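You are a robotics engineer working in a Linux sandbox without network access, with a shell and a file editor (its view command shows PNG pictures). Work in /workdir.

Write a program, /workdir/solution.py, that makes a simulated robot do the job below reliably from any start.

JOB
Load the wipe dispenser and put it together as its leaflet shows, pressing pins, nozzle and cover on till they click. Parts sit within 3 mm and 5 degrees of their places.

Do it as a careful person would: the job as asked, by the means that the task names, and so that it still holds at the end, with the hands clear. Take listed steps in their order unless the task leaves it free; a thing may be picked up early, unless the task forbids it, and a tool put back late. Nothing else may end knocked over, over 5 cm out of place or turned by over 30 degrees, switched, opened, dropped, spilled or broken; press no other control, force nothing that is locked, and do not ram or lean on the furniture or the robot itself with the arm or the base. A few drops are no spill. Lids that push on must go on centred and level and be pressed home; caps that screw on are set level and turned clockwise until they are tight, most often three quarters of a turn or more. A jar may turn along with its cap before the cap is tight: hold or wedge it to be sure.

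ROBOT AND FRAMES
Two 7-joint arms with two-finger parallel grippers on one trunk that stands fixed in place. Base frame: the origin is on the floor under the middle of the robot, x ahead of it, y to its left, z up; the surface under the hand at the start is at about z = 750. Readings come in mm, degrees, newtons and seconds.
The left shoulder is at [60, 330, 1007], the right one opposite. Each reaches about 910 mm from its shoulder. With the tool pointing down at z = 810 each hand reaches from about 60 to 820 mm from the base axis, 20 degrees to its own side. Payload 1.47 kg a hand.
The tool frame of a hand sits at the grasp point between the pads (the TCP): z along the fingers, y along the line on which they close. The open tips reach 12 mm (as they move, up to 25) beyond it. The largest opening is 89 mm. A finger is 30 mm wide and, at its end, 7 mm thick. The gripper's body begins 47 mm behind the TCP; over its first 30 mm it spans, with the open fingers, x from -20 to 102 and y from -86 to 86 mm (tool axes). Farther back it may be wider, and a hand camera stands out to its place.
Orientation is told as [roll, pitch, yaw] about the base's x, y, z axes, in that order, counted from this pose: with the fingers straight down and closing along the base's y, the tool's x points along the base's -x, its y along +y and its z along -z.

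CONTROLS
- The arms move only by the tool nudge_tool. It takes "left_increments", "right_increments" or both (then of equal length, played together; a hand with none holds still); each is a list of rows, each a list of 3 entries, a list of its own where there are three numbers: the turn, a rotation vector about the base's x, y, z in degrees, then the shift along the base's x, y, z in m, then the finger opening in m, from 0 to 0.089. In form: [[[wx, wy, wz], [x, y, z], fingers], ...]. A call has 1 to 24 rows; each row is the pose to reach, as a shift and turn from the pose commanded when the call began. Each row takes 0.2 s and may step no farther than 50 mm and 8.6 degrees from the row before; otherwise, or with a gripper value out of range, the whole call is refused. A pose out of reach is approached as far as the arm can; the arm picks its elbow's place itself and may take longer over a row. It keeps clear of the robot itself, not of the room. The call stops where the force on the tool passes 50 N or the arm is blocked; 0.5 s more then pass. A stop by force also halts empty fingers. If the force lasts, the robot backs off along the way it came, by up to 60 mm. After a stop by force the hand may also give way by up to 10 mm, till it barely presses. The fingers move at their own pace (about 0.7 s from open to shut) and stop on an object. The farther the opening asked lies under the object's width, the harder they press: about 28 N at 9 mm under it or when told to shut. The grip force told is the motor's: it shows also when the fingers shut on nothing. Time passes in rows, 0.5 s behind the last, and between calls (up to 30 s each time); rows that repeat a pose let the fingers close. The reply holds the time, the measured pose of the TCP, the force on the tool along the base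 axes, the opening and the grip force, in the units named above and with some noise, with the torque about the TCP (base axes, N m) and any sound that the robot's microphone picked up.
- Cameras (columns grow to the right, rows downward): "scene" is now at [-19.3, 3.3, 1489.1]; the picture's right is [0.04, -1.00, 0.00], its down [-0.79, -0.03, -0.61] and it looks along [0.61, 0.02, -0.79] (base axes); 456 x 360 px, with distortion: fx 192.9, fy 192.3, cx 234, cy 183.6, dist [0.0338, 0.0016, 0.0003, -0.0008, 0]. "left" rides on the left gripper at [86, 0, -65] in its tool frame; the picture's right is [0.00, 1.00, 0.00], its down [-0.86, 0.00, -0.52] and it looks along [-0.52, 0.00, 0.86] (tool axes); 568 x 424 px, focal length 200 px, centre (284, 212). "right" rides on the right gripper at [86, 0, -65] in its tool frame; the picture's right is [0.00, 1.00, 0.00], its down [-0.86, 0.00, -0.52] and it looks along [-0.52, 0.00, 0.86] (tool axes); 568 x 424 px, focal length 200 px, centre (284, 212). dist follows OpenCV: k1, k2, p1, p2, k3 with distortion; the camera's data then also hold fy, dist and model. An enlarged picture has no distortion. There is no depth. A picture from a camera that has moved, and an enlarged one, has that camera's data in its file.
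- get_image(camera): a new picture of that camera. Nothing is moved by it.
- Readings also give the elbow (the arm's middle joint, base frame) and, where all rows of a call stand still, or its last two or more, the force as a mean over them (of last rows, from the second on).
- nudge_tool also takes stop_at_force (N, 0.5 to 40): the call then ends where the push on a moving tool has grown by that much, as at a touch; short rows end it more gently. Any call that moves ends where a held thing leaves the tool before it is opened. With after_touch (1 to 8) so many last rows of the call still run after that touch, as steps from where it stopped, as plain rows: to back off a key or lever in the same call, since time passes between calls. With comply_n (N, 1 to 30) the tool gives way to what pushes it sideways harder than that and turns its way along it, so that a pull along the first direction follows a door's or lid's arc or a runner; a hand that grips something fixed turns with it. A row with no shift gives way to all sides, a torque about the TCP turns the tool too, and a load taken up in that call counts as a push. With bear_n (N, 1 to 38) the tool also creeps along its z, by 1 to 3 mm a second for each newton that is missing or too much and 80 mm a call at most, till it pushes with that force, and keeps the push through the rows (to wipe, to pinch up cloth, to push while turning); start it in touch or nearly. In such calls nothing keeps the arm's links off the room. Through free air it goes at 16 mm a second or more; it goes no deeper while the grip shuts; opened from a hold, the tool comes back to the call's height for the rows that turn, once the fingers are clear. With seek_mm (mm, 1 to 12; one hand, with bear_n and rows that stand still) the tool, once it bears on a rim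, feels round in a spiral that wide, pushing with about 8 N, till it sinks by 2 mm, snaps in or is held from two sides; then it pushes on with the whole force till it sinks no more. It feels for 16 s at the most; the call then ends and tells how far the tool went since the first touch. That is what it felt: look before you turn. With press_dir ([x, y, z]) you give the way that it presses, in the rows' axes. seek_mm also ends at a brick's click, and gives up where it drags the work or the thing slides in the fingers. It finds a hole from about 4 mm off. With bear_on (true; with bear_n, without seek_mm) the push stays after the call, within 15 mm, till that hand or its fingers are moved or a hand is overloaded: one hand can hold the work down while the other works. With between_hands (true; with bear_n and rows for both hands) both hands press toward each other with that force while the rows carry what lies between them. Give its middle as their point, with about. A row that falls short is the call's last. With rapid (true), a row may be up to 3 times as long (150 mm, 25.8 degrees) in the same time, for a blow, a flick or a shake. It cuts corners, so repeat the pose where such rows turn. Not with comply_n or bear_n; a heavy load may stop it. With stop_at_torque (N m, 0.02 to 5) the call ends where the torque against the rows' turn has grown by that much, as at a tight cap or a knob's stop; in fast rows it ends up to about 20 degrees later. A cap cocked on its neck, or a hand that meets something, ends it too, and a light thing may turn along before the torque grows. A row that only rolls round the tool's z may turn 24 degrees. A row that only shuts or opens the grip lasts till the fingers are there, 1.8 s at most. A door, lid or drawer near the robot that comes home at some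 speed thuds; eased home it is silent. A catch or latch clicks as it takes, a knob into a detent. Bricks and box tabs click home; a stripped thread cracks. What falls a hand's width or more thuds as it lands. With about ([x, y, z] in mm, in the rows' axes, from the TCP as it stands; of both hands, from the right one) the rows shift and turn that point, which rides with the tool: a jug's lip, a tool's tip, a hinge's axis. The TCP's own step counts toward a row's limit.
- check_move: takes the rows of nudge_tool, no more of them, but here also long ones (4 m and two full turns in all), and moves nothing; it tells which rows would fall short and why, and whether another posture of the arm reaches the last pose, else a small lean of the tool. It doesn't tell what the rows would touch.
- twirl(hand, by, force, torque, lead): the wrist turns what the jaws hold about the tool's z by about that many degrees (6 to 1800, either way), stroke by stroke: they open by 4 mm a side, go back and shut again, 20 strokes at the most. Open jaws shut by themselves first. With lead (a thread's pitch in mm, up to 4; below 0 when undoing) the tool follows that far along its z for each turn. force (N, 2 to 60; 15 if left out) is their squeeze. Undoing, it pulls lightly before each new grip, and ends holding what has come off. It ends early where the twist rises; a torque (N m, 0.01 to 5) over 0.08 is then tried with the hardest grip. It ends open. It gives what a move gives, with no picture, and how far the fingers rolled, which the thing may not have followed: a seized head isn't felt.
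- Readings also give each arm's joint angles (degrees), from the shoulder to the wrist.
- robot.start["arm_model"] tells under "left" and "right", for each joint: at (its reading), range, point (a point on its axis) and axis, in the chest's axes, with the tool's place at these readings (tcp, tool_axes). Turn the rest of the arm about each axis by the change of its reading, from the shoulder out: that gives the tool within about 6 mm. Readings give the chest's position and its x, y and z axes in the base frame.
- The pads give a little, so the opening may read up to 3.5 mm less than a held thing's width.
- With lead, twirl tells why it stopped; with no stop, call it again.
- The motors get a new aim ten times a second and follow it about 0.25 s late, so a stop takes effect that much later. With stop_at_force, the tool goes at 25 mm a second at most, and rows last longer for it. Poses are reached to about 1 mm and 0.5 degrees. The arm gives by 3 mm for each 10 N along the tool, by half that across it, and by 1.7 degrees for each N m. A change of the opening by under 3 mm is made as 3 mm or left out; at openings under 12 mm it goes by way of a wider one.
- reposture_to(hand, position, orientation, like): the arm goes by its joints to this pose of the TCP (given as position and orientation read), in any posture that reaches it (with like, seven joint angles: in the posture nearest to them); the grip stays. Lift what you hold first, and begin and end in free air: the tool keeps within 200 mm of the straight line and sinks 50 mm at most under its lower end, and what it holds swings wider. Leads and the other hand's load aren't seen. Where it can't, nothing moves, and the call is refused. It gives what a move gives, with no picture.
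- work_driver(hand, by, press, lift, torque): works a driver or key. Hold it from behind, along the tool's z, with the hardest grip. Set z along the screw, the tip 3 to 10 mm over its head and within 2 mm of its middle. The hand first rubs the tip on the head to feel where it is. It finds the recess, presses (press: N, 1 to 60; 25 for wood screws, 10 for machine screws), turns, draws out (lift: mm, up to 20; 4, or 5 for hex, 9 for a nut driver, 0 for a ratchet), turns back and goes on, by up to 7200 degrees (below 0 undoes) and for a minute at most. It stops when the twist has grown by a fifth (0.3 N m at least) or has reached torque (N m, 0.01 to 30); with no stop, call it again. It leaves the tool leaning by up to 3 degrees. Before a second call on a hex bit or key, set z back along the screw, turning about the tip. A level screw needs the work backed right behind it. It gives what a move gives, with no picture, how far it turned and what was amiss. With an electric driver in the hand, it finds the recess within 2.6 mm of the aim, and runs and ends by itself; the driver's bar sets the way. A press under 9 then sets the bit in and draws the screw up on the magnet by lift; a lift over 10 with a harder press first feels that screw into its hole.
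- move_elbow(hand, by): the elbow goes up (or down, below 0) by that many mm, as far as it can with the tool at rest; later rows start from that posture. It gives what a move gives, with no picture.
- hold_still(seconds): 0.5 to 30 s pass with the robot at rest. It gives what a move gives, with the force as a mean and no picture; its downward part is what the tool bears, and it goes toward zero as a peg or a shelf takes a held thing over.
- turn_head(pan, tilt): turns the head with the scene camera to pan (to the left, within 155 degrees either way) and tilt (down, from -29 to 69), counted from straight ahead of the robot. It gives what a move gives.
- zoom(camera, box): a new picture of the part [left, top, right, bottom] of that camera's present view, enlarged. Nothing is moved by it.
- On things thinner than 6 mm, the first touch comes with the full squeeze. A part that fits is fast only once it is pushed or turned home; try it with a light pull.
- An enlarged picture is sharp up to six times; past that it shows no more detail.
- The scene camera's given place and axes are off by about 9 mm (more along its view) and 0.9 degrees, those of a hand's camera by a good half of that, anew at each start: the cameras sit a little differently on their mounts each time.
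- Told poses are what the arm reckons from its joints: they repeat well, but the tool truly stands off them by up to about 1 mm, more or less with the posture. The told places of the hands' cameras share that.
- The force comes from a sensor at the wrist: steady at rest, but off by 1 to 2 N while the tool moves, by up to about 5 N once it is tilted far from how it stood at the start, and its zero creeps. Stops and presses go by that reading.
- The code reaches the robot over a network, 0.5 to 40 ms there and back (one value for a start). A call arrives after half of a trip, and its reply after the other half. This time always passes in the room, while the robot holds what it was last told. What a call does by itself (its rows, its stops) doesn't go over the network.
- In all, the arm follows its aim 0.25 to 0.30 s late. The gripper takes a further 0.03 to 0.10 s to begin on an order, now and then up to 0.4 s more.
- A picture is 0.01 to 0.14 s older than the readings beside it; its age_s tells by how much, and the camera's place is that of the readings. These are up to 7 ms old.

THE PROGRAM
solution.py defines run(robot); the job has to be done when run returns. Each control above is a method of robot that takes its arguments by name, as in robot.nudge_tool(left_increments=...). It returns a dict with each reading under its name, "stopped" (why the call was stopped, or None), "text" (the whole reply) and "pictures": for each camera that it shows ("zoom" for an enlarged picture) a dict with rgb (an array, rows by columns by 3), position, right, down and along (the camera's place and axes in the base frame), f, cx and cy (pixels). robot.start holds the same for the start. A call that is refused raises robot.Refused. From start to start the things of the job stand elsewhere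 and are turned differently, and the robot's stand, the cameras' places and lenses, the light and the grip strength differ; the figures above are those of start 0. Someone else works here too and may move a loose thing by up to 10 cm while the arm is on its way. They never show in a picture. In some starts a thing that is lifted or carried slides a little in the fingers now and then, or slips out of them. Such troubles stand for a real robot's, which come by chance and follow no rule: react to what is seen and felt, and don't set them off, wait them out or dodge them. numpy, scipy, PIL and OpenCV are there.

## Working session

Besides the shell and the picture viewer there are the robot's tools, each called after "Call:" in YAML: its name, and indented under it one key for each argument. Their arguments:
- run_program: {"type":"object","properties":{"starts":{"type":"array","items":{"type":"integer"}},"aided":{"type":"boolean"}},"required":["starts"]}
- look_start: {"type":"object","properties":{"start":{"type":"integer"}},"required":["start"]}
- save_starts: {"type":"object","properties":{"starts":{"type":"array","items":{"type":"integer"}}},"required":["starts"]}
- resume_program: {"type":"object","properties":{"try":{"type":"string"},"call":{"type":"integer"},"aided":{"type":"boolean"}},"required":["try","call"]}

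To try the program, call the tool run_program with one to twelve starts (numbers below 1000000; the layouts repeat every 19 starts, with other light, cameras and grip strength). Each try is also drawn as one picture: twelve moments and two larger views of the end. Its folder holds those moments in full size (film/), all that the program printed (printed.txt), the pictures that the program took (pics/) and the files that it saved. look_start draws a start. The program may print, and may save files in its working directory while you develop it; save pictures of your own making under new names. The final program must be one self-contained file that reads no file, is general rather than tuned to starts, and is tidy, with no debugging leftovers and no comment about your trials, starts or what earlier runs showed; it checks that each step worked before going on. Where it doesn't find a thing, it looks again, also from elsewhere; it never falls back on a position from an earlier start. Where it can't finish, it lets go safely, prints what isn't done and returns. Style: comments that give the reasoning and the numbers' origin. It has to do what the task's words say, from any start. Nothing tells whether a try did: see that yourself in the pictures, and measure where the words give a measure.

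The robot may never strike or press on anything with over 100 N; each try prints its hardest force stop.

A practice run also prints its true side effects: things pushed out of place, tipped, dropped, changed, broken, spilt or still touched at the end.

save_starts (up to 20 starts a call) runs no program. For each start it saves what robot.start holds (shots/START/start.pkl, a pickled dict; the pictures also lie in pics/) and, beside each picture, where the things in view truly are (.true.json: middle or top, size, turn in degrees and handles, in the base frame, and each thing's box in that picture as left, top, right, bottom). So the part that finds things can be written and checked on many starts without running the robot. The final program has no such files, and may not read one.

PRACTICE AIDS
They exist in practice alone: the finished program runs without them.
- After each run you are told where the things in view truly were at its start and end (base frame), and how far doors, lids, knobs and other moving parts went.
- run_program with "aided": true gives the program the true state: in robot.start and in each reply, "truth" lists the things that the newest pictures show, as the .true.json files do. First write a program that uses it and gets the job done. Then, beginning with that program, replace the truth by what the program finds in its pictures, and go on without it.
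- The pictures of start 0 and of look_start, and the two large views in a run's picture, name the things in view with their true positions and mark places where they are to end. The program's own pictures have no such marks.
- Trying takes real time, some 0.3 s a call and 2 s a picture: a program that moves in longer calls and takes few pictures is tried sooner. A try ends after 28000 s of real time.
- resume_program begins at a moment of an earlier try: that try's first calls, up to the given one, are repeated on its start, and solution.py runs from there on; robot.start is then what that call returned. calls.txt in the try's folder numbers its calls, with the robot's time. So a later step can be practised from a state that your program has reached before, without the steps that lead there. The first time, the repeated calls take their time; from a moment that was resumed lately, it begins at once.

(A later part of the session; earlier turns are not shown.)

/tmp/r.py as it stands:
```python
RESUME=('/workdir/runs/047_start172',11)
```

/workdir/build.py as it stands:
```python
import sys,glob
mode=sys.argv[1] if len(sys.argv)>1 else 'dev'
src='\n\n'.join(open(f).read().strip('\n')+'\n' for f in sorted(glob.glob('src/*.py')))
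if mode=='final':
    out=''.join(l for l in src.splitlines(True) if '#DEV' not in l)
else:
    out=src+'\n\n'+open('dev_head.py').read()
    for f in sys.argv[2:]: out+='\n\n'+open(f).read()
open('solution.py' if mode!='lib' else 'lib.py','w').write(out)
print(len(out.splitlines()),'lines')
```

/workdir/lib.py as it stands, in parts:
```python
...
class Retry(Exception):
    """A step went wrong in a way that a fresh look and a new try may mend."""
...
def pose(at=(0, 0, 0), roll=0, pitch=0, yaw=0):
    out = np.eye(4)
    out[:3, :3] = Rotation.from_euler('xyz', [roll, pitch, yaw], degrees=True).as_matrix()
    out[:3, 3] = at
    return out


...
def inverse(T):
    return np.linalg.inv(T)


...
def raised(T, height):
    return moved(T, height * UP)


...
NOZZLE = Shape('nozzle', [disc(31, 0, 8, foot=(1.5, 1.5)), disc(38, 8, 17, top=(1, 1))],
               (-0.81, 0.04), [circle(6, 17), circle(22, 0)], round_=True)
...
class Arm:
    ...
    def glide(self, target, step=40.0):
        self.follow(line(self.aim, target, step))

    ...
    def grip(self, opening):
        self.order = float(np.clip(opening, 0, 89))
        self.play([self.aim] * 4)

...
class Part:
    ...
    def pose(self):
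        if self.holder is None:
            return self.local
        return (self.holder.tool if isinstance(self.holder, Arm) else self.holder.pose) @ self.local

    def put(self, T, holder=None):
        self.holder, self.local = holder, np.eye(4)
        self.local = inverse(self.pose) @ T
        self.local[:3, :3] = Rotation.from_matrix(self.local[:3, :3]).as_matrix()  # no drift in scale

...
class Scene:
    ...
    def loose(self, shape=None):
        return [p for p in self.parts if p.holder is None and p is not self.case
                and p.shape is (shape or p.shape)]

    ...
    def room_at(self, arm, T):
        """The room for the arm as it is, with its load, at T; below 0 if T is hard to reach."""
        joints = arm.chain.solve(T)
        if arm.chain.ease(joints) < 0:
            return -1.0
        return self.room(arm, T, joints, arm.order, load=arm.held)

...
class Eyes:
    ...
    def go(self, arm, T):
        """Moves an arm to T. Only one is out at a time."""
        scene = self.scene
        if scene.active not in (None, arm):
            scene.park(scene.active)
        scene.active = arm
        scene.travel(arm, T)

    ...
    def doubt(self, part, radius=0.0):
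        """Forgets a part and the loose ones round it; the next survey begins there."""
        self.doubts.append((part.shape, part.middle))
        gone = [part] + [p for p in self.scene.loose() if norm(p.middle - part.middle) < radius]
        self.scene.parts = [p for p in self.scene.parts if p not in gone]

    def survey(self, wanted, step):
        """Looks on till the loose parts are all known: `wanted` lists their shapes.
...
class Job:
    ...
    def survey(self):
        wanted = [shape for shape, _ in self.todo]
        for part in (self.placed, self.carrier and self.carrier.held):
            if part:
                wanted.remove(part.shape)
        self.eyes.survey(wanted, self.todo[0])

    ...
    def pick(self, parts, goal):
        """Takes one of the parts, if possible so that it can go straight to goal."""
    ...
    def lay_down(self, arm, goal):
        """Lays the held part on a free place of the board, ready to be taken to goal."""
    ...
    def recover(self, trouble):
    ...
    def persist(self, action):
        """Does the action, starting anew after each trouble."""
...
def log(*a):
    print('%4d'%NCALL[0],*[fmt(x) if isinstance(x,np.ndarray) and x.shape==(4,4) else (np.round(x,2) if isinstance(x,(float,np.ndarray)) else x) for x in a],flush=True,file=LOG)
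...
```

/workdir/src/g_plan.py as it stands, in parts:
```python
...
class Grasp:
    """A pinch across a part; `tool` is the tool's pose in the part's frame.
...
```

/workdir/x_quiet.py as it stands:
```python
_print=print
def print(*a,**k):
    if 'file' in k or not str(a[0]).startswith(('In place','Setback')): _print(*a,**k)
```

Call:
resume_program:
  try: "047_start172"
  call: 510

```text
start 172: the program ran to its end; ended at 972 s after 129 calls; force stops 0; side effects: none; picture: runs/051_start172/film.png
truly, at the start (base frame, mm): moisture pad middle [660.0, 175.0, 775.0], turned -90.0 degrees; wipe refill middle [433.0, 149.0, 770.0], turned -85.0 degrees; wipe refill middle [450.0, 293.0, 770.0], turned 0.0 degrees; weight plate middle [477.0, -46.0, 769.0], turned -122.0 degrees; side window middle [555.0, 326.0, 792.0], turned 0.0 degrees; side window middle [555.0, 286.0, 792.0], turned 0.0 degrees; dispenser lid middle [671.0, -336.0, 773.0], turned -123.0 degrees; corner pin middle [460.0, 62.0, 770.0], turned 73.0 degrees; corner pin middle [442.0, -269.0, 770.0], turned -80.0 degrees; corner pin middle [583.0, -172.0, 770.0], turned 43.0 degrees; corner pin middle [506.0, -424.0, 770.0], turned -115.0 degrees; nozzle middle [403.0, -188.0, 770.0], turned -16.0 degrees; nozzle cover middle [426.0, -391.0, 775.0], turned 32.0 degrees; dispenser case middle [600.0, -40.0, 798.0], turned -90.0 degrees; dispenser parts board middle [555.0, -40.0, 764.0], turned -90.0 degrees; dispenser leaflet middle [821.0, 0.0, 883.0], turned -90.0 degrees
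truly, at the end (base frame, mm): wipe refill middle [601.0, -39.0, 808.0], turned -90.0 degrees; weight plate middle [603.0, -41.0, 823.0], turned 90.0 degrees; side window middle [564.0, -40.0, 804.0], turned -90.0 degrees; dispenser lid middle [601.0, -40.0, 839.0], turned -90.0 degrees; corner pin middle [629.0, 35.0, 838.0], turned 90.0 degrees; corner pin middle [571.0, -115.0, 838.0], turned -100.0 degrees; corner pin middle [571.0, 35.0, 837.0], turned 139.0 degrees; corner pin middle [629.0, -115.0, 838.0], turned -86.0 degrees; nozzle middle [601.0, -40.0, 851.0], turned -101.0 degrees; nozzle cover middle [601.0, -40.0, 863.0], turned 10.0 degrees
truly, parts that move: navy bottle lid turns from 0 (shut) to 150 (open) degrees: -0 at the start, -0 to -0 on the way, -0 at the end
DONE
```

```bash
cd /workdir; grep -v ' \. \| press \|track\|aligned\|found\|in case' runs/051_start172/log.txt | cut -c1-120 | head -70
```

```text
 511 STATE 11
 511 pick nozzle left [415.4 -168.1 792.5 | 0.0 58.0 59.3] 38 54 None
 514 far [403.0 -187.7 762.1 | -0.0 -0.0 -89.9] 0.94
 516 near [402.7 -188.2 761.4 | -0.1 -0.1 -89.9] 0.98
 519 gripped 31.2 6.1 [-0.83  0.13 -0.72]
 525 FLIPPED [470.5 149.8 871.5 | -179.8 40.2 30.2]
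 529 spot nozzle [455.5 178.1 781.0 | 140.8 90.0 -1.5] 0.9
 529 pick nozzle left [448.4 172.6 798.4 | -0.0 -0.0 37.7] 38 54 None
 532 far [455.7 178.2 780.9 | 170.1 90.0 27.8] 0.91
 534 near [455.8 178.4 780.4 | 5.8 90.0 -136.5] 0.99
 537 gripped 32.3 9.7 [-0.14  0.81 -0.23]
 539 in hand [0.08 0.29 0.88] [ 0.01  0.39 -0.01] 0.86
 540 swing refused [429.7 146.1 860.0 | -0.0 61.7 -120.0] [ 53.5   18.62   0.   126.01 -55.2   79.4  147.31]
 550 spot nozzle [435.3 155.1 762.1 | -0.0 -0.0 -89.9] 0.92
 550 pick nozzle right [435.3 155.1 796.0 | 0.0 -0.0 -150.1] 38 54 3
 555 far [434.9 154.4 761.8 | 0.0 0.0 -89.9] 0.95
 557 near [434.8 154.5 761.7 | -0.0 0.0 -89.9] 0.99
 560 gripped 32.0 10.3 [-0.3  -0.35 -0.94]
 565 in hand [-0.13  0.1   0.59] [-0.02 -0.59  0.  ] 0.92
 568 in hand [ 0.27  0.07 -0.13] [-0.01 -0.62  0.  ] 0.95
 571 lowered nozzle False 3.37 [-0.2  0.2  0.6]
 587 STATE 12
 587 pick nozzle cover right [430.8 -367.3 803.2 | 0.0 58.0 79.0] 18 34 None
 590 far [426.4 -390.9 762.4 | -0.0 -0.0 -89.9] 1.0
 592 near [426.5 -391.0 762.3 | -0.0 -0.0 -89.9] 1.0
 595 gripped 0.0 22.9 [ 0.36 -0.25  0.11]
 596 FLIP failed the fingers missed the nozzle cover
 600 spot nozzle cover [425.4 -393.3 762.1 | -0.0 -0.0 -89.9] 1.0
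 600 pick nozzle cover right [425.4 -393.3 802.9 | 0.0 -0.0 -126.0] 18 34 3
 603 far [425.9 -393.5 762.2 | -0.0 -0.0 -89.9] 1.0
 605 near [426.0 -393.5 762.3 | -0.0 0.0 -89.9] 1.0
 608 gripped 17.9 28.0 [ 0.09 -0.02  0.19]
 613 in hand [ 0.01 -0.    0.1 ] [-0.03 -0.06  0.01] 1.0
 616 in hand [-0.1   0.06  0.46] [ 0.   -0.72  0.01] 0.98
 619 lowered nozzle cover False 3.19 [-0.2  0.3  0.7]
 635 STATE 13
 638 real 227.53
```

```bash
cd /workdir; cat > x_flip.py <<'E'
FLIPS={11:[150,160],12:[150,165,120]}
def hook(job,k):
    global grasps
    real=grasps; shape,seat=job.todo[0]; goal=job.scene.case.pose@seat
    def right():
        for _ in range(4):
            if not job.carrier and (job.eyes.doubts or not job.scene.loose(shape)): job.survey()
            L=job.scene.loose(shape)
            if not job.carrier and not L: raise Retry('none seen')
            if not job.carrier and L[0].pose[2,2]>0.98: return
            job.lay_down(job.carrier or job.pick(L,goal),goal)
    for pitch in FLIPS.get(k,()):
        job.persist(right)
        g=Grasp(38,29,(10,17),-58,twin=True) if shape is NOZZLE else Grasp(18,0,(11,27.5),-58,twin=True)
        grasps=lambda s:[g]
        try:
            arm=job.pick(job.scene.loose(shape),goal); part=arm.held; grasps=real; sg=np.sign(arm.chain.shoulder[1])
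            C=[pose((x,sg*y,762+z),yaw=yaw)@pose(pitch=p)@inverse(part.local) for p in (pitch,pitch-10,pitch-20) for z in (95,110,125,140) for x,y in ((470,180),(470,250),(520,250)) for yaw in range(0,360,15)]
            T=next(T for T in C if job.scene.room_at(arm,T)>6)
            job.eyes.go(arm,T); part.put(part.pose); arm.held=None; arm.grip(70); arm.glide(raised(arm.aim,40)); job.eyes.doubt(part)
            log('FLIPPED',part.pose)
        except Retry as e: log('FLIP failed',e); grasps=real; job.recover(e)
E
python3 build.py dev x_run.py x_quiet.py /tmp/r.py x_flip.py
```

```text
2321 lines
```

Call:
resume_program:
  try: "047_start172"
  call: 510

```text
start 172: the program ran to its end; ended at 1227 s after 263 calls; force stops 0; side effects: none; picture: runs/052_start172/film.png
truly, at the start (base frame, mm): moisture pad middle [660.0, 175.0, 775.0], turned -90.0 degrees; wipe refill middle [433.0, 149.0, 770.0], turned -85.0 degrees; wipe refill middle [450.0, 293.0, 770.0], turned 0.0 degrees; weight plate middle [477.0, -46.0, 769.0], turned -122.0 degrees; side window middle [555.0, 326.0, 792.0], turned 0.0 degrees; side window middle [555.0, 286.0, 792.0], turned 0.0 degrees; dispenser lid middle [671.0, -336.0, 773.0], turned -123.0 degrees; corner pin middle [460.0, 62.0, 770.0], turned 73.0 degrees; corner pin middle [442.0, -269.0, 770.0], turned -80.0 degrees; corner pin middle [583.0, -172.0, 770.0], turned 43.0 degrees; corner pin middle [506.0, -424.0, 770.0], turned -115.0 degrees; nozzle middle [403.0, -188.0, 770.0], turned -16.0 degrees; nozzle cover middle [426.0, -391.0, 775.0], turned 32.0 degrees; dispenser case middle [600.0, -40.0, 798.0], turned -90.0 degrees; dispenser parts board middle [555.0, -40.0, 764.0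], turned -90.0 degrees; dispenser leaflet middle [821.0, 0.0, 883.0], turned -90.0 degrees
truly, at the end (base frame, mm): wipe refill middle [601.0, -39.0, 808.0], turned -90.0 degrees; weight plate middle [603.0, -41.0, 823.0], turned 90.0 degrees; side window middle [564.0, -40.0, 804.0], turned -90.0 degrees; dispenser lid middle [600.0, -40.0, 839.0], turned -90.0 degrees; corner pin middle [629.0, 35.0, 838.0], turned 90.0 degrees; corner pin middle [571.0, -115.0, 838.0], turned -100.0 degrees; corner pin middle [571.0, 35.0, 837.0], turned 139.0 degrees; corner pin middle [629.0, -115.0, 838.0], turned -86.0 degrees; nozzle middle [600.0, -40.0, 851.0], turned 151.0 degrees; nozzle cover middle [600.0, -40.0, 863.0], turned -125.0 degrees
truly, parts that move: navy bottle lid turns from 0 (shut) to 150 (open) degrees: -0 at the start, -0 to -0 on the way, -0 at the end; navy bottle lid turns from 0 (shut) to 150 (open) degrees: -0 at the start, -0 to -0 on the way, -0 at the end; navy bottle lid turns from 0 (shut) to 150 (open) degrees: -0 at the start, -0 to -0 on the way, -0 at the end
DONE
```

```bash
cd /workdir; grep -v ' \. \| press \|track\|aligned\|found\|in case\|near\|in hand' runs/052_start172/log.txt | cut -c1-110 | head -80
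```

```text
 511 STATE 11
 511 pick nozzle left [408.8 -179.2 792.0 | 0.0 58.0 59.3] 38 54 None
 514 far [403.1 -187.6 762.0 | -0.0 -0.0 -89.9] 0.94
 519 gripped 32.3 9.3 [ 0.07 -0.08  0.1 ]
 521 swing refused [493.7 193.7 940.0 | -0.0 -81.7 -150.0] [ -1.94  57.15   0.    59.78  41.65 135.51  36.77]
 526 FLIPPED [469.3 180.1 887.0 | -179.7 39.9 -149.7]
 529 spot nozzle [490.1 193.7 779.0 | -180.0 -0.0 -180.0] 0.95
 529 pick nozzle left [496.8 197.3 791.1 | 0.0 -38.0 -152.1] 38 54 None
 532 far [489.6 193.3 778.7 | 179.9 0.1 180.0] 0.95
 537 gripped 32.0 9.1 [-0.04  0.02 -0.43]
 549 spot nozzle [466.5 181.4 762.1 | 0.0 0.0 -89.9] 0.91
 549 pick nozzle left [462.0 171.8 792.0 | 0.0 58.0 -115.3] 38 54 None
 552 far [466.9 181.0 762.0 | 0.0 0.0 -89.9] 0.95
 557 gripped 32.0 8.7 [-0.48  0.26 -0.6 ]
 559 swing refused [494.1 193.9 900.0 | -0.0 -82.0 -150.0] [ -1.73  61.2    0.    59.01  40.01 133.11  34.13]
 564 FLIPPED [470.0 180.1 887.1 | 179.8 40.1 -149.8]
 568 spot nozzle [492.8 243.3 762.0 | 0.0 0.0 -89.9] 0.95
 568 pick nozzle left [492.8 243.3 795.9 | 0.0 -0.0 -57.2] 38 54 3
 571 far [492.8 243.4 761.9 | 0.0 0.0 -89.9] 0.95
 576 gripped 32.0 9.6 [-0.45  0.27 -0.43]
 587 lowered nozzle False 3.73 [ 0.1 -0.1  1.2]
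 603 STATE 12
 603 pick nozzle cover right [428.2 -381.0 803.2 | 0.0 58.0 79.0] 18 34 None
 608 far [426.6 -390.8 762.2 | -0.0 0.0 -89.9] 0.99
 613 gripped 17.6 28.2 [-0.31  0.03 -0.07]
 615 swing refused [440.2 -162.8 900.0 | -0.0 -82.2 -30.0] [ 57.95   9.37   0.   147.57 -88.8   82.   -23.28]
 620 FLIPPED [470.2 -180.3 886.4 | 179.9 40.1 -30.1]
 624 spot nozzle cover [434.7 -160.2 788.0 | -180.0 39.0 150.0] 0.89
 624 pick nozzle cover right [445.7 -162.1 797.6 | 10.5 -26.6 157.0] 48 64 None
 627 far [435.2 -159.9 787.3 | -179.9 38.7 150.0] 1.0
 632 gripped 47.7 27.5 [ 0.45 -0.4  -0.12]
 635 swing refused [446.6 -181.6 860.0 | 0.1 60.9 -89.9] [  -6.07    9.74    0.    138.78   68.99   68.49 -146
 645 spot nozzle cover [445.5 -185.2 762.3 | -0.0 -0.0 -89.9] 1.0
 645 pick nozzle cover left [449.0 -175.3 803.2 | -0.0 58.0 70.1] 18 34 None
 650 far [445.4 -184.8 762.2 | -0.0 0.0 -89.9] 1.0
 655 gripped 17.9 27.8 [ 0.03 -0.4   0.1 ]
 661 FLIPPED [469.7 179.8 901.8 | -180.0 35.0 30.1]
 664 spot nozzle cover [436.2 161.0 788.1 | 180.0 38.9 -150.0] 0.9
 664 pick nozzle cover left [447.2 162.9 797.7 | -10.5 -26.6 -157.0] 48 64 None
 667 far [436.5 161.0 787.5 | -179.9 38.5 -150.0] 1.0
 672 gripped 47.7 28.1 [-0.12 -0.12  0.05]
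 683 spot nozzle cover [434.4 141.3 762.2 | -0.0 -0.0 -89.9] 0.92
 683 pick nozzle cover right [439.3 132.0 803.1 | -0.0 58.0 -62.2] 18 34 None
 688 far [434.4 140.8 762.1 | 0.0 -0.0 -89.9] 1.0
 688 pick nozzle cover right [437.5 130.8 803.1 | 0.0 58.0 -72.2] 18 34 None
 690 far [434.1 140.8 762.2 | 0.0 -0.0 -89.9] 1.0
 695 gripped 17.9 28.1 [ 0.16 -0.47  0.19]
 701 FLIPPED [470.4 -180.1 857.3 | -179.5 60.1 -104.7]
 704 spot nozzle cover [481.3 -126.4 788.1 | -179.9 39.0 89.6] 0.9
 704 pick nozzle cover right [485.1 -136.9 797.7 | 10.5 -26.6 96.5] 48 64 None
 707 far [481.9 -127.0 787.2 | -177.8 38.8 89.6] 1.0
 712 gripped 47.7 27.6 [-0.18 -0.36 -0.58]
 715 swing refused [482.7 -142.0 860.0 | 0.5 61.6 -89.2] [-5.0000e-02  1.5070e+01  0.0000e+00  1.3194e+02  7.3
 -1.4389e+02]
 727 spot nozzle cover [484.0 -142.7 762.0 | 0.0 0.0 -89.9] 0.96
 727 pick nozzle cover left [484.0 -142.7 802.8 | 0.0 -0.0 12.0] 18 34 3
 732 far [484.5 -142.4 762.0 | -0.0 0.0 -89.9] 0.99
 737 gripped 17.9 27.7 [ 0.08  0.42 -0.31]
 748 lowered nozzle cover False 2.2 [ 0.5 -0.5 -0.4]
 765 STATE 13
 768 real 510.68
```

```bash
cd /workdir; cp -r src src_v052; python3 build.py dev x_run.py x_quiet.py
```

```text
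2294 lines
```

Call:
run_program:
  starts: [183,184,185,186,187,188,189,190,191,192,193,194]

```text
start 183: the program ran to its end; ended at 730 s after 486 calls; force stops 0; side effects: none; picture: runs/053_start183/film.png
truly, at the start (base frame, mm): moisture pad middle [660.0, 225.0, 775.0], turned -90.0 degrees; wipe refill middle [529.0, 148.0, 770.0], turned 9.0 degrees; wipe refill middle [451.0, 258.0, 770.0], turned 8.0 degrees; weight plate middle [414.0, 14.0, 769.0], turned -121.0 degrees; side window middle [555.0, 376.0, 792.0], turned 0.0 degrees; side window middle [555.0, 336.0, 792.0], turned 0.0 degrees; dispenser lid middle [669.0, -269.0, 770.0], turned 167.0 degrees; corner pin middle [502.0, -344.0, 770.0], turned 1.0 degrees; corner pin middle [435.0, -144.0, 770.0], turned -3.0 degrees; corner pin middle [405.0, -84.0, 770.0], turned -38.0 degrees; corner pin middle [480.0, -207.0, 770.0], turned 27.0 degrees; nozzle middle [490.0, -111.0, 770.0], turned -31.0 degrees; nozzle cover middle [443.0, -308.0, 775.0], turned -115.0 degrees; dispenser case middle [600.0, 10.0, 798.0], turned -90.0 degrees; dispenser parts board middle [555.0, 10.0, 764.0], turned -90.0 degrees; dispenser leaflet middle [821.0, 50.0, 883.0], turned -90.0 degrees
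truly, at the end (base frame, mm): moisture pad middle [600.0, 11.0, 779.0], turned 90.0 degrees; wipe refill middle [600.0, 11.0, 808.0], turned 90.0 degrees; wipe refill middle [600.0, 11.0, 792.0], turned -90.0 degrees; weight plate middle [600.0, 11.0, 823.0], turned -90.0 degrees; side window middle [563.0, 8.0, 804.0], turned -89.0 degrees; side window middle [636.0, 9.0, 804.0], turned -89.0 degrees; dispenser lid middle [604.0, 10.0, 843.0], turned -93.0 degrees; corner pin middle [502.0, -346.0, 770.0], turned -88.0 degrees; corner pin middle [571.0, -66.0, 847.0], turned -165.0 degrees; corner pin middle [629.0, -66.0, 838.0], turned -64.0 degrees; corner pin middle [481.0, -209.0, 770.0], turned -62.0 degrees; nozzle middle [490.0, -111.0, 770.0], turned -31.0 degrees; nozzle cover middle [443.0, -308.0, 775.0], turned -115.0 degrees; dispenser case middle [599.0, 9.0, 798.0], turned -89.0 degrees; dispenser parts board middle [555.0, 10.0, 764.0], turned -90.0 degrees; dispenser leaflet middle [821.0, 50.0, 883.0], turned -90.0 degrees
truly, parts that move: navy bottle lid turns from 0 (shut) to 150 (open) degrees: -0 at the start, -0 to -0 on the way, -0 at the end
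FAILED at 8 Retry(Retry('the corner pin is not where it was'))

start 184: the program ran to its end; ended at 866 s after 612 calls; force stops 0; side effects: none; picture: runs/053_start184/film.png
truly, at the start (base frame, mm): moisture pad middle [710.0, 225.0, 775.0], turned -90.0 degrees; wipe refill middle [610.0, 225.0, 770.0], turned -90.0 degrees; wipe refill middle [518.0, 204.0, 770.0], turned 83.0 degrees; weight plate middle [491.0, -62.0, 769.0], turned -74.0 degrees; side window middle [605.0, 376.0, 792.0], turned 0.0 degrees; side window middle [605.0, 336.0, 792.0], turned 0.0 degrees; dispenser lid middle [711.0, -297.0, 773.0], turned 119.0 degrees; corner pin middle [470.0, 65.0, 770.0], turned -123.0 degrees; corner pin middle [529.0, -275.0, 770.0], turned -152.0 degrees; corner pin middle [481.0, -335.0, 770.0], turned 142.0 degrees; corner pin middle [551.0, -222.0, 770.0], turned -21.0 degrees; nozzle middle [541.0, 54.0, 770.0], turned 99.0 degrees; nozzle cover middle [588.0, -333.0, 775.0], turned 88.0 degrees; dispenser case middle [650.0, 10.0, 798.0], turned -90.0 degrees; dispenser parts board middle [605.0, 10.0, 764.0], turned -90.0 degrees
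truly, at the end (base frame, mm): moisture pad middle [650.0, 10.0, 779.0], turned 90.0 degrees; wipe refill middle [650.0, 10.0, 792.0], turned -90.0 degrees; wipe refill middle [650.0, 10.0, 808.0], turned 90.0 degrees; weight plate middle [651.0, 9.0, 823.0], turned 90.0 degrees; side window middle [614.0, 10.0, 804.0], turned -90.0 degrees; side window middle [686.0, 10.0, 804.0], turned 90.0 degrees; dispenser lid middle [650.0, 9.0, 839.0], turned 90.0 degrees; corner pin middle [679.0, -65.0, 838.0], turned -140.0 degrees; corner pin middle [679.0, 85.0, 838.0], turned 92.0 degrees; corner pin middle [621.0, 85.0, 837.0], turned 102.0 degrees; corner pin middle [621.0, -65.0, 838.0], turned -160.0 degrees; nozzle middle [650.0, 9.0, 851.0], turned -15.0 degrees; nozzle cover middle [650.0, 9.0, 863.0], turned 6.0 degrees
truly, parts that move: navy bottle lid turns from 0 (shut) to 150 (open) degrees: -0 at the start, -0 to -0 on the way, -0 at the end
DONE

start 185: the program ran to its end; ended at 956 s after 626 calls; force stops 0; side effects: none; picture: runs/053_start185/film.png
truly, at the start (base frame, mm): moisture pad middle [560.0, 175.0, 775.0], turned -90.0 degrees; wipe refill middle [460.0, 175.0, 770.0], turned -90.0 degrees; wipe refill middle [369.0, 208.0, 770.0], turned 85.0 degrees; weight plate middle [329.0, 16.0, 769.0], turned 36.0 degrees; side window middle [455.0, 326.0, 792.0], turned 0.0 degrees; side window middle [455.0, 286.0, 792.0], turned 0.0 degrees; dispenser lid middle [522.0, -310.0, 773.0], turned 93.0 degrees; corner pin middle [395.0, -75.0, 770.0], turned 135.0 degrees; corner pin middle [274.0, -324.0, 763.0], turned 174.0 degrees; corner pin middle [409.0, -411.0, 770.0], turned 122.0 degrees; corner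 pin middle [464.0, -160.0, 770.0], turned -131.0 degrees; nozzle middle [335.0, -377.0, 770.0], turned 162.0 degrees; nozzle cover middle [411.0, -198.0, 775.0], turned -12.0 degrees; dispenser case middle [500.0, -40.0, 798.0], turned -90.0 degrees; dispenser parts board middle [455.0, -40.0, 764.0], turned -90.0 degrees; dispenser leaflet middle [721.0, 0.0, 883.0], turned -90.0 degrees
truly, at the end (base frame, mm): moisture pad middle [501.0, -40.0, 779.0], turned 90.0 degrees; wipe refill middle [501.0, -39.0, 792.0], turned 90.0 degrees; wipe refill middle [500.0, -40.0, 808.0], turned -90.0 degrees; weight plate middle [501.0, -40.0, 823.0], turned 90.0 degrees; side window middle [537.0, -39.0, 804.0], turned -90.0 degrees; side window middle [464.0, -40.0, 804.0], turned -90.0 degrees; dispenser lid middle [501.0, -40.0, 839.0], turned 90.0 degrees; corner pin middle [530.0, 35.0, 838.0], turned -39.0 degrees; corner pin middle [530.0, -115.0, 838.0], turned 133.0 degrees; corner pin middle [472.0, -115.0, 838.0], turned 67.0 degrees; corner pin middle [472.0, 35.0, 837.0], turned -160.0 degrees; nozzle cover middle [501.0, -40.0, 863.0], turned 135.0 degrees; dispenser case middle [501.0, -40.0, 798.0], turned -90.0 degrees; dispenser parts board middle [455.0, -40.0, 764.0], turned -90.0 degrees
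DONE

start 186: the program ran to its end; ended at 841 s after 594 calls; force stops 0; side effects: none; picture: runs/053_start186/film.png
truly, at the start (base frame, mm): moisture pad middle [610.0, 175.0, 775.0], turned -90.0 degrees; wipe refill middle [513.0, 158.0, 770.0], turned 71.0 degrees; wipe refill middle [392.0, 183.0, 770.0], turned -95.0 degrees; weight plate middle [418.0, -10.0, 769.0], turned -24.0 degrees; side window middle [505.0, 326.0, 792.0], turned 0.0 degrees; side window middle [505.0, 286.0, 792.0], turned 0.0 degrees; dispenser lid middle [600.0, -265.0, 773.0], turned -90.0 degrees; corner pin middle [404.0, -159.0, 770.0], turned -47.0 degrees; corner pin middle [502.0, -415.0, 770.0], turned 171.0 degrees; corner pin middle [548.0, -398.0, 770.0], turned 163.0 degrees; corner pin middle [533.0, -166.0, 770.0], turned 50.0 degrees; nozzle middle [453.0, -214.0, 770.0], turned 123.0 degrees; nozzle cover middle [372.0, -357.0, 775.0], turned 123.0 degrees; dispenser case middle [550.0, -40.0, 798.0], turned -90.0 degrees; dispenser parts board middle [505.0, -40.0, 764.0], turned -90.0 degrees; dispenser leaflet middle [771.0, 0.0, 883.0], turned -90.0 degrees
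truly, at the end (base frame, mm): moisture pad middle [551.0, -41.0, 779.0], turned -89.0 degrees; wipe refill middle [551.0, -39.0, 792.0], turned -90.0 degrees; wipe refill middle [551.0, -40.0, 808.0], turned -90.0 degrees; weight plate middle [551.0, -40.0, 823.0], turned -90.0 degrees; side window middle [587.0, -39.0, 804.0], turned -90.0 degrees; side window middle [514.0, -40.0, 804.0], turned -90.0 degrees; dispenser lid middle [551.0, -40.0, 839.0], turned -90.0 degrees; corner pin middle [580.0, -115.0, 837.0], turned -72.0 degrees; corner pin middle [579.0, 35.0, 837.0], turned 105.0 degrees; corner pin middle [522.0, -115.0, 837.0], turned -54.0 degrees; corner pin middle [521.0, 35.0, 837.0], turned 64.0 degrees; nozzle middle [551.0, -40.0, 851.0], turned 55.0 degrees; nozzle cover middle [551.0, -40.0, 863.0], turned -81.0 degrees; dispenser case middle [551.0, -40.0, 798.0], turned -90.0 degrees; dispenser parts board middle [505.0, -40.0, 764.0], turned -90.0 degrees
truly, parts that move: navy bottle lid turns from 0 (shut) to 150 (open) degrees: -0 at the start, -0 to -0 on the way, -0 at the end; navy bottle lid turns from 0 (shut) to 150 (open) degrees: -0 at the start, -0 to -0 on the way, -0 at the end
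DONE

start 187: the program ran to its end; ended at 1015 s after 716 calls; force stops 0; side effects: none; picture: runs/053_start187/film.png
truly, at the start (base frame, mm): moisture pad middle [510.0, 275.0, 775.0], turned -90.0 degrees; wipe refill middle [410.0, 248.0, 770.0], turned 114.0 degrees; wipe refill middle [277.0, 350.0, 770.0], turned 51.0 degrees; weight plate middle [269.0, 70.0, 769.0], turned -71.0 degrees; side window middle [405.0, 426.0, 792.0], turned 0.0 degrees; side window middle [405.0, 386.0, 792.0], turned 0.0 degrees; dispenser lid middle [505.0, -248.0, 773.0], turned 127.0 degrees; corner pin middle [342.0, 146.0, 770.0], turned 141.0 degrees; corner pin middle [249.0, -59.0, 770.0], turned 107.0 degrees; corner pin middle [396.0, -274.0, 770.0], turned -23.0 degrees; corner pin middle [430.0, -51.0, 770.0], turned -120.0 degrees; nozzle middle [330.0, -79.0, 770.0], turned -113.0 degrees; nozzle cover middle [280.0, -154.0, 775.0], turned 114.0 degrees; dispenser case middle [450.0, 60.0, 798.0], turned -90.0 degrees; dispenser parts board middle [405.0, 60.0, 764.0], turned -90.0 degrees; dispenser leaflet middle [671.0, 100.0, 883.0], turned -90.0 degrees
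truly, at the end (base frame, mm): moisture pad middle [451.0, 60.0, 779.0], turned -90.0 degrees; wipe refill middle [450.0, 60.0, 792.0], turned 90.0 degrees; wipe refill middle [451.0, 61.0, 808.0], turned -90.0 degrees; weight plate middle [450.0, 60.0, 823.0], turned 91.0 degrees; side window middle [414.0, 60.0, 804.0], turned -90.0 degrees; side window middle [487.0, 60.0, 804.0], turned 90.0 degrees; dispenser lid middle [450.0, 60.0, 839.0], turned -90.0 degrees; corner pin middle [422.0, -15.0, 838.0], turned 56.0 degrees; corner pin middle [480.0, -15.0, 838.0], turned -60.0 degrees; corner pin middle [479.0, 135.0, 838.0], turned -82.0 degrees; corner pin middle [421.0, 135.0, 837.0], turned 92.0 degrees; nozzle middle [450.0, 60.0, 851.0], turned 10.0 degrees; nozzle cover middle [450.0, 60.0, 863.0], turned 75.0 degrees; dispenser case middle [450.0, 60.0, 798.0], turned -90.0 degrees; dispenser parts board middle [405.0, 60.0, 764.0], turned -90.0 degrees
truly, parts that move: navy bottle lid turns from 0 (shut) to 150 (open) degrees: -0 at the start, -0 to -0 on the way, -0 at the end
DONE

start 188: the program ran to its end; ended at 1045 s after 710 calls; force stops 0; side effects: none; picture: runs/053_start188/film.png
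truly, at the start (base frame, mm): moisture pad middle [610.0, 225.0, 775.0], turned -90.0 degrees; wipe refill middle [510.0, 225.0, 770.0], turned -90.0 degrees; wipe refill middle [424.0, 186.0, 770.0], turned -108.0 degrees; weight plate middle [377.0, -77.0, 769.0], turned -150.0 degrees; side window middle [505.0, 376.0, 792.0], turned 0.0 degrees; side window middle [505.0, 336.0, 792.0], turned 0.0 degrees; dispenser lid middle [620.0, -233.0, 770.0], turned 6.0 degrees; corner pin middle [527.0, -367.0, 770.0], turned 11.0 degrees; corner pin middle [652.0, 1.0, 770.0], turned -31.0 degrees; corner pin middle [397.0, 64.0, 770.0], turned 103.0 degrees; corner pin middle [388.0, 25.0, 770.0], turned 128.0 degrees; nozzle middle [349.0, -242.0, 770.0], turned -89.0 degrees; nozzle cover middle [424.0, -305.0, 775.0], turned 52.0 degrees; dispenser case middle [550.0, 10.0, 798.0], turned -90.0 degrees; dispenser parts board middle [505.0, 10.0, 764.0], turned -90.0 degrees
truly, at the end (base frame, mm): moisture pad middle [557.0, 12.0, 779.0], turned -94.0 degrees; wipe refill middle [560.0, 15.0, 808.0], turned 88.0 degrees; wipe refill middle [559.0, 15.0, 792.0], turned -94.0 degrees; weight plate middle [560.0, 11.0, 823.0], turned 88.0 degrees; side window middle [522.0, 15.0, 804.0], turned -93.0 degrees; side window middle [595.0, 10.0, 804.0], turned -94.0 degrees; dispenser lid middle [559.0, 12.0, 839.0], turned 86.0 degrees; corner pin middle [592.0, 85.0, 838.0], turned -90.0 degrees; corner pin middle [534.0, 89.0, 837.0], turned -60.0 degrees; corner pin middle [525.0, -61.0, 838.0], turned -36.0 degrees; corner pin middle [583.0, -65.0, 838.0], turned -63.0 degrees; nozzle middle [559.0, 12.0, 851.0], turned -57.0 degrees; nozzle cover middle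 [559.0, 12.0, 863.0], turned -140.0 degrees
truly, parts that move: navy bottle lid turns from 0 (shut) to 150 (open) degrees: -0 at the start, -0 to -0 on the way, -0 at the end
DONE

start 189: the program ran to its end; ended at 888 s after 611 calls; force stops 0; side effects: none; picture: runs/053_start189/film.png
truly, at the start (base frame, mm): moisture pad middle [660.0, 175.0, 775.0], turned -90.0 degrees; wipe refill middle [458.0, 121.0, 770.0], turned 61.0 degrees; wipe refill middle [461.0, 280.0, 770.0], turned -114.0 degrees; weight plate middle [422.0, -49.0, 769.0], turned 124.0 degrees; side window middle [555.0, 326.0, 792.0], turned 0.0 degrees; side window middle [555.0, 286.0, 792.0], turned 0.0 degrees; dispenser lid middle [650.0, -265.0, 773.0], turned -90.0 degrees; corner pin middle [510.0, -421.0, 770.0], turned -82.0 degrees; corner pin middle [430.0, -142.0, 770.0], turned 140.0 degrees; corner pin middle [507.0, -169.0, 770.0], turned -144.0 degrees; corner pin middle [373.0, -380.0, 758.0], turned -176.0 degrees; nozzle middle [537.0, -380.0, 770.0], turned -2.0 degrees; nozzle cover middle [448.0, -351.0, 775.0], turned -117.0 degrees; dispenser case middle [600.0, -40.0, 798.0], turned -90.0 degrees; dispenser parts board middle [555.0, -40.0, 764.0], turned -90.0 degrees
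truly, at the end (base frame, mm): moisture pad middle [601.0, -41.0, 779.0], turned -90.0 degrees; wipe refill middle [600.0, -41.0, 792.0], turned 90.0 degrees; wipe refill middle [600.0, -40.0, 808.0], turned 90.0 degrees; weight plate middle [600.0, -40.0, 823.0], turned 90.0 degrees; side window middle [637.0, -40.0, 804.0], turned 90.0 degrees; side window middle [564.0, -40.0, 804.0], turned -90.0 degrees; dispenser lid middle [601.0, -40.0, 839.0], turned -90.0 degrees; corner pin middle [571.0, 35.0, 838.0], turned 150.0 degrees; corner pin middle [630.0, -115.0, 838.0], turned -66.0 degrees; corner pin middle [629.0, 35.0, 838.0], turned 86.0 degrees; corner pin middle [572.0, -115.0, 838.0], turned -132.0 degrees; nozzle middle [601.0, -40.0, 851.0], turned -111.0 degrees; nozzle cover middle [601.0, -40.0, 863.0], turned 131.0 degrees
DONE

start 190: the program ran to its end; ended at 855 s after 580 calls; force stops 0; side effects: none; picture: runs/053_start190/film.png
truly, at the start (base frame, mm): moisture pad middle [660.0, 225.0, 775.0], turned -90.0 degrees; wipe refill middle [567.0, 189.0, 770.0], turned 68.0 degrees; wipe refill middle [461.0, 248.0, 770.0], turned 91.0 degrees; weight plate middle [447.0, 62.0, 769.0], turned -80.0 degrees; side window middle [555.0, 376.0, 792.0], turned 0.0 degrees; side window middle [555.0, 336.0, 792.0], turned 0.0 degrees; dispenser lid middle [665.0, -280.0, 773.0], turned 127.0 degrees; corner pin middle [585.0, -122.0, 770.0], turned 21.0 degrees; corner pin middle [492.0, -208.0, 770.0], turned -105.0 degrees; corner pin middle [460.0, -155.0, 770.0], turned 113.0 degrees; corner pin middle [485.0, -95.0, 770.0], turned 27.0 degrees; nozzle middle [398.0, -121.0, 770.0], turned 172.0 degrees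; nozzle cover middle [488.0, -286.0, 775.0], turned -179.0 degrees; dispenser case middle [600.0, 10.0, 798.0], turned -90.0 degrees; dispenser parts board middle [555.0, 10.0, 764.0], turned -90.0 degrees
truly, at the end (base frame, mm): moisture pad middle [601.0, 9.0, 779.0], turned 90.0 degrees; wipe refill middle [600.0, 11.0, 792.0], turned -90.0 degrees; wipe refill middle [601.0, 10.0, 808.0], turned -90.0 degrees; weight plate middle [600.0, 10.0, 823.0], turned 90.0 degrees; side window middle [564.0, 10.0, 804.0], turned -90.0 degrees; side window middle [637.0, 10.0, 804.0], turned 90.0 degrees; dispenser lid middle [600.0, 10.0, 839.0], turned -90.0 degrees; corner pin middle [571.0, 85.0, 837.0], turned 69.0 degrees; corner pin middle [571.0, -65.0, 837.0], turned -136.0 degrees; corner pin middle [629.0, -65.0, 838.0], turned -64.0 degrees; corner pin middle [629.0, 85.0, 838.0], turned -139.0 degrees; nozzle middle [600.0, 10.0, 851.0], turned -60.0 degrees; nozzle cover middle [600.0, 10.0, 863.0], turned 81.0 degrees
truly, parts that move: navy bottle lid turns from 0 (shut) to 150 (open) degrees: -0 at the start, -0 to -0 on the way, -0 at the end
DONE

start 191: the program ran to its end; ended at 864 s after 593 calls; force stops 0; side effects: none; picture: runs/053_start191/film.png
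truly, at the start (base frame, mm): moisture pad middle [660.0, 175.0, 775.0], turned -90.0 degrees; wipe refill middle [433.0, 149.0, 770.0], turned -85.0 degrees; wipe refill middle [450.0, 293.0, 770.0], turned 0.0 degrees; weight plate middle [477.0, -46.0, 769.0], turned -122.0 degrees; side window middle [555.0, 326.0, 792.0], turned 0.0 degrees; side window middle [555.0, 286.0, 792.0], turned 0.0 degrees; dispenser lid middle [671.0, -336.0, 773.0], turned -123.0 degrees; corner pin middle [460.0, 62.0, 770.0], turned 73.0 degrees; corner pin middle [442.0, -269.0, 770.0], turned -80.0 degrees; corner pin middle [583.0, -172.0, 770.0], turned 43.0 degrees; corner pin middle [506.0, -424.0, 770.0], turned -115.0 degrees; nozzle middle [403.0, -188.0, 770.0], turned -16.0 degrees; nozzle cover middle [426.0, -391.0, 775.0], turned 32.0 degrees; dispenser case middle [600.0, -40.0, 798.0], turned -90.0 degrees; dispenser parts board middle [555.0, -40.0, 764.0], turned -90.0 degrees
truly, at the end (base frame, mm): moisture pad middle [600.0, -41.0, 779.0], turned -90.0 degrees; wipe refill middle [600.0, -41.0, 792.0], turned -90.0 degrees; wipe refill middle [601.0, -40.0, 808.0], turned -90.0 degrees; weight plate middle [601.0, -41.0, 823.0], turned -90.0 degrees; side window middle [637.0, -40.0, 804.0], turned 90.0 degrees; side window middle [564.0, -40.0, 804.0], turned -90.0 degrees; dispenser lid middle [600.0, -41.0, 839.0], turned -90.0 degrees; corner pin middle [629.0, 34.0, 838.0], turned 59.0 degrees; corner pin middle [571.0, -115.0, 838.0], turned -51.0 degrees; corner pin middle [571.0, 35.0, 837.0], turned 138.0 degrees; corner pin middle [629.0, -115.0, 838.0], turned -65.0 degrees; nozzle middle [600.0, -41.0, 851.0], turned -17.0 degrees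; nozzle cover middle [600.0, -41.0, 863.0], turned 63.0 degrees
truly, parts that move: navy bottle lid turns from 0 (shut) to 150 (open) degrees: -0 at the start, -0 to -0 on the way, -0 at the end
DONE

start 192: the program ran to its end; ended at 972 s after 621 calls; force stops 0; side effects: none; picture: runs/053_start192/film.png
truly, at the start (base frame, mm): moisture pad middle [560.0, 225.0, 775.0], turned -90.0 degrees; wipe refill middle [451.0, 231.0, 770.0], turned -70.0 degrees; wipe refill middle [308.0, 251.0, 770.0], turned -98.0 degrees; weight plate middle [365.0, -206.0, 769.0], turned 8.0 degrees; side window middle [455.0, 376.0, 792.0], turned 0.0 degrees; side window middle [455.0, 336.0, 792.0], turned 0.0 degrees; dispenser lid middle [579.0, -267.0, 773.0], turned -117.0 degrees; corner pin middle [286.0, -129.0, 763.0], turned -95.0 degrees; corner pin middle [397.0, -327.0, 770.0], turned -10.0 degrees; corner pin middle [483.0, -377.0, 770.0], turned -4.0 degrees; corner pin middle [479.0, -229.0, 770.0], turned -71.0 degrees; nozzle middle [286.0, 138.0, 765.0], turned -81.0 degrees; nozzle cover middle [319.0, -340.0, 775.0], turned -61.0 degrees; dispenser case middle [500.0, 10.0, 798.0], turned -90.0 degrees; dispenser parts board middle [455.0, 10.0, 764.0], turned -90.0 degrees; dispenser leaflet middle [721.0, 50.0, 883.0], turned -90.0 degrees
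truly, at the end (base frame, mm): moisture pad middle [501.0, 10.0, 779.0], turned -90.0 degrees; wipe refill middle [501.0, 10.0, 792.0], turned 90.0 degrees; wipe refill middle [501.0, 9.0, 808.0], turned -90.0 degrees; weight plate middle [501.0, 10.0, 823.0], turned 90.0 degrees; side window middle [464.0, 10.0, 804.0], turned -90.0 degrees; side window middle [537.0, 10.0, 804.0], turned -90.0 degrees; dispenser lid middle [500.0, 10.0, 839.0], turned -90.0 degrees; corner pin middle [471.0, -65.0, 838.0], turned 60.0 degrees; corner pin middle [530.0, 85.0, 838.0], turned 48.0 degrees; corner pin middle [529.0, -65.0, 837.0], turned -34.0 degrees; corner pin middle [472.0, 85.0, 837.0], turned -47.0 degrees; nozzle middle [500.0, 10.0, 851.0], turned -30.0 degrees; nozzle cover middle [500.0, 10.0, 863.0], turned -43.0 degrees; dispenser case middle [500.0, 10.0, 798.0], turned -90.0 degrees
truly, parts that move: navy bottle lid turns from 0 (shut) to 150 (open) degrees: -0 at the start, -0 to -0 on the way, -0 at the end
DONE

start 193: the program ran to its end; ended at 881 s after 582 calls; force stops 0; side effects: none; picture: runs/053_start193/film.png
truly, at the start (base frame, mm): moisture pad middle [560.0, 175.0, 775.0], turned -90.0 degrees; wipe refill middle [335.0, 313.0, 770.0], turned 40.0 degrees; wipe refill middle [345.0, 130.0, 770.0], turned -14.0 degrees; weight plate middle [344.0, -142.0, 769.0], turned 24.0 degrees; side window middle [455.0, 326.0, 792.0], turned 0.0 degrees; side window middle [455.0, 286.0, 792.0], turned 0.0 degrees; dispenser lid middle [525.0, -242.0, 773.0], turned -95.0 degrees; corner pin middle [345.0, -27.0, 770.0], turned 129.0 degrees; corner pin middle [295.0, -355.0, 770.0], turned 85.0 degrees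; corner pin middle [387.0, -233.0, 770.0], turned 117.0 degrees; corner pin middle [468.0, -408.0, 770.0], turned 119.0 degrees; nozzle middle [321.0, -253.0, 770.0], turned 146.0 degrees; nozzle cover middle [408.0, -405.0, 775.0], turned -128.0 degrees; dispenser case middle [500.0, -40.0, 798.0], turned -90.0 degrees; dispenser parts board middle [455.0, -40.0, 764.0], turned -90.0 degrees; navy bottle lid middle [845.0, -366.0, 922.0], turned to -0.0 degrees (shut 0.0, open 150.0)
truly, at the end (base frame, mm): moisture pad middle [501.0, -41.0, 779.0], turned -90.0 degrees; wipe refill middle [500.0, -40.0, 792.0], turned 90.0 degrees; wipe refill middle [501.0, -40.0, 808.0], turned -90.0 degrees; weight plate middle [500.0, -40.0, 823.0], turned 90.0 degrees; side window middle [537.0, -40.0, 804.0], turned -90.0 degrees; side window middle [464.0, -40.0, 804.0], turned -90.0 degrees; dispenser lid middle [500.0, -40.0, 839.0], turned -90.0 degrees; corner pin middle [471.0, 35.0, 837.0], turned 62.0 degrees; corner pin middle [529.0, -115.0, 838.0], turned -61.0 degrees; corner pin middle [471.0, -115.0, 838.0], turned -67.0 degrees; corner pin middle [529.0, 35.0, 838.0], turned -33.0 degrees; nozzle middle [500.0, -40.0, 851.0], turned -98.0 degrees; nozzle cover middle [500.0, -40.0, 863.0], turned 11.0 degrees; dispenser case middle [500.0, -40.0, 798.0], turned -90.0 degrees; dispenser parts board middle [455.0, -40.0, 764.0], turned -90.0 degrees
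truly, parts that move: navy bottle lid turns from 0 (shut) to 150 (open) degrees: -0 at the start, -0 to -0 on the way, -0 at the end
DONE

start 194: the program ran to its end; ended at 868 s after 626 calls; force stops 0; side effects: none; picture: runs/053_start194/film.png
truly, at the start (base frame, mm): moisture pad middle [560.0, 175.0, 775.0], turned -90.0 degrees; wipe refill middle [474.0, 134.0, 770.0], turned -93.0 degrees; wipe refill middle [373.0, 164.0, 770.0], turned 89.0 degrees; weight plate middle [354.0, -94.0, 769.0], turned 113.0 degrees; side window middle [455.0, 326.0, 792.0], turned 0.0 degrees; side window middle [455.0, 286.0, 792.0], turned 0.0 degrees; dispenser lid middle [550.0, -265.0, 773.0], turned -90.0 degrees; corner pin middle [307.0, -229.0, 770.0], turned 120.0 degrees; corner pin middle [505.0, -376.0, 770.0], turned 54.0 degrees; corner pin middle [483.0, -153.0, 770.0], turned 30.0 degrees; corner pin middle [355.0, -347.0, 770.0], turned -121.0 degrees; nozzle middle [317.0, -292.0, 770.0], turned 34.0 degrees; nozzle cover middle [331.0, -407.0, 775.0], turned 132.0 degrees; dispenser case middle [500.0, -40.0, 798.0], turned -90.0 degrees; navy bottle lid middle [845.0, -366.0, 922.0], turned to -0.0 degrees (shut 0.0, open 150.0); dispenser parts board middle [455.0, -40.0, 764.0], turned -90.0 degrees
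truly, at the end (base frame, mm): moisture pad middle [500.0, -40.0, 779.0], turned 90.0 degrees; wipe refill middle [501.0, -39.0, 792.0], turned 90.0 degrees; wipe refill middle [501.0, -40.0, 808.0], turned 90.0 degrees; weight plate middle [501.0, -40.0, 823.0], turned 90.0 degrees; side window middle [537.0, -40.0, 804.0], turned -90.0 degrees; side window middle [464.0, -40.0, 804.0], turned -90.0 degrees; dispenser lid middle [500.0, -40.0, 839.0], turned -90.0 degrees; corner pin middle [529.0, 35.0, 838.0], turned 71.0 degrees; corner pin middle [471.0, -115.0, 838.0], turned -87.0 degrees; corner pin middle [471.0, 35.0, 838.0], turned 73.0 degrees; corner pin middle [529.0, -115.0, 838.0], turned 71.0 degrees; nozzle middle [500.0, -40.0, 851.0], turned 135.0 degrees; nozzle cover middle [500.0, -40.0, 863.0], turned -97.0 degrees; dispenser case middle [500.0, -40.0, 798.0], turned -90.0 degrees; dispenser parts board middle [455.0, -40.0, 764.0], turned -90.0 degrees
truly, parts that move: navy bottle lid turns from 0 (shut) to 150 (open) degrees: -0 at the start, -0 to -0 on the way, -0 at the end
DONE
```

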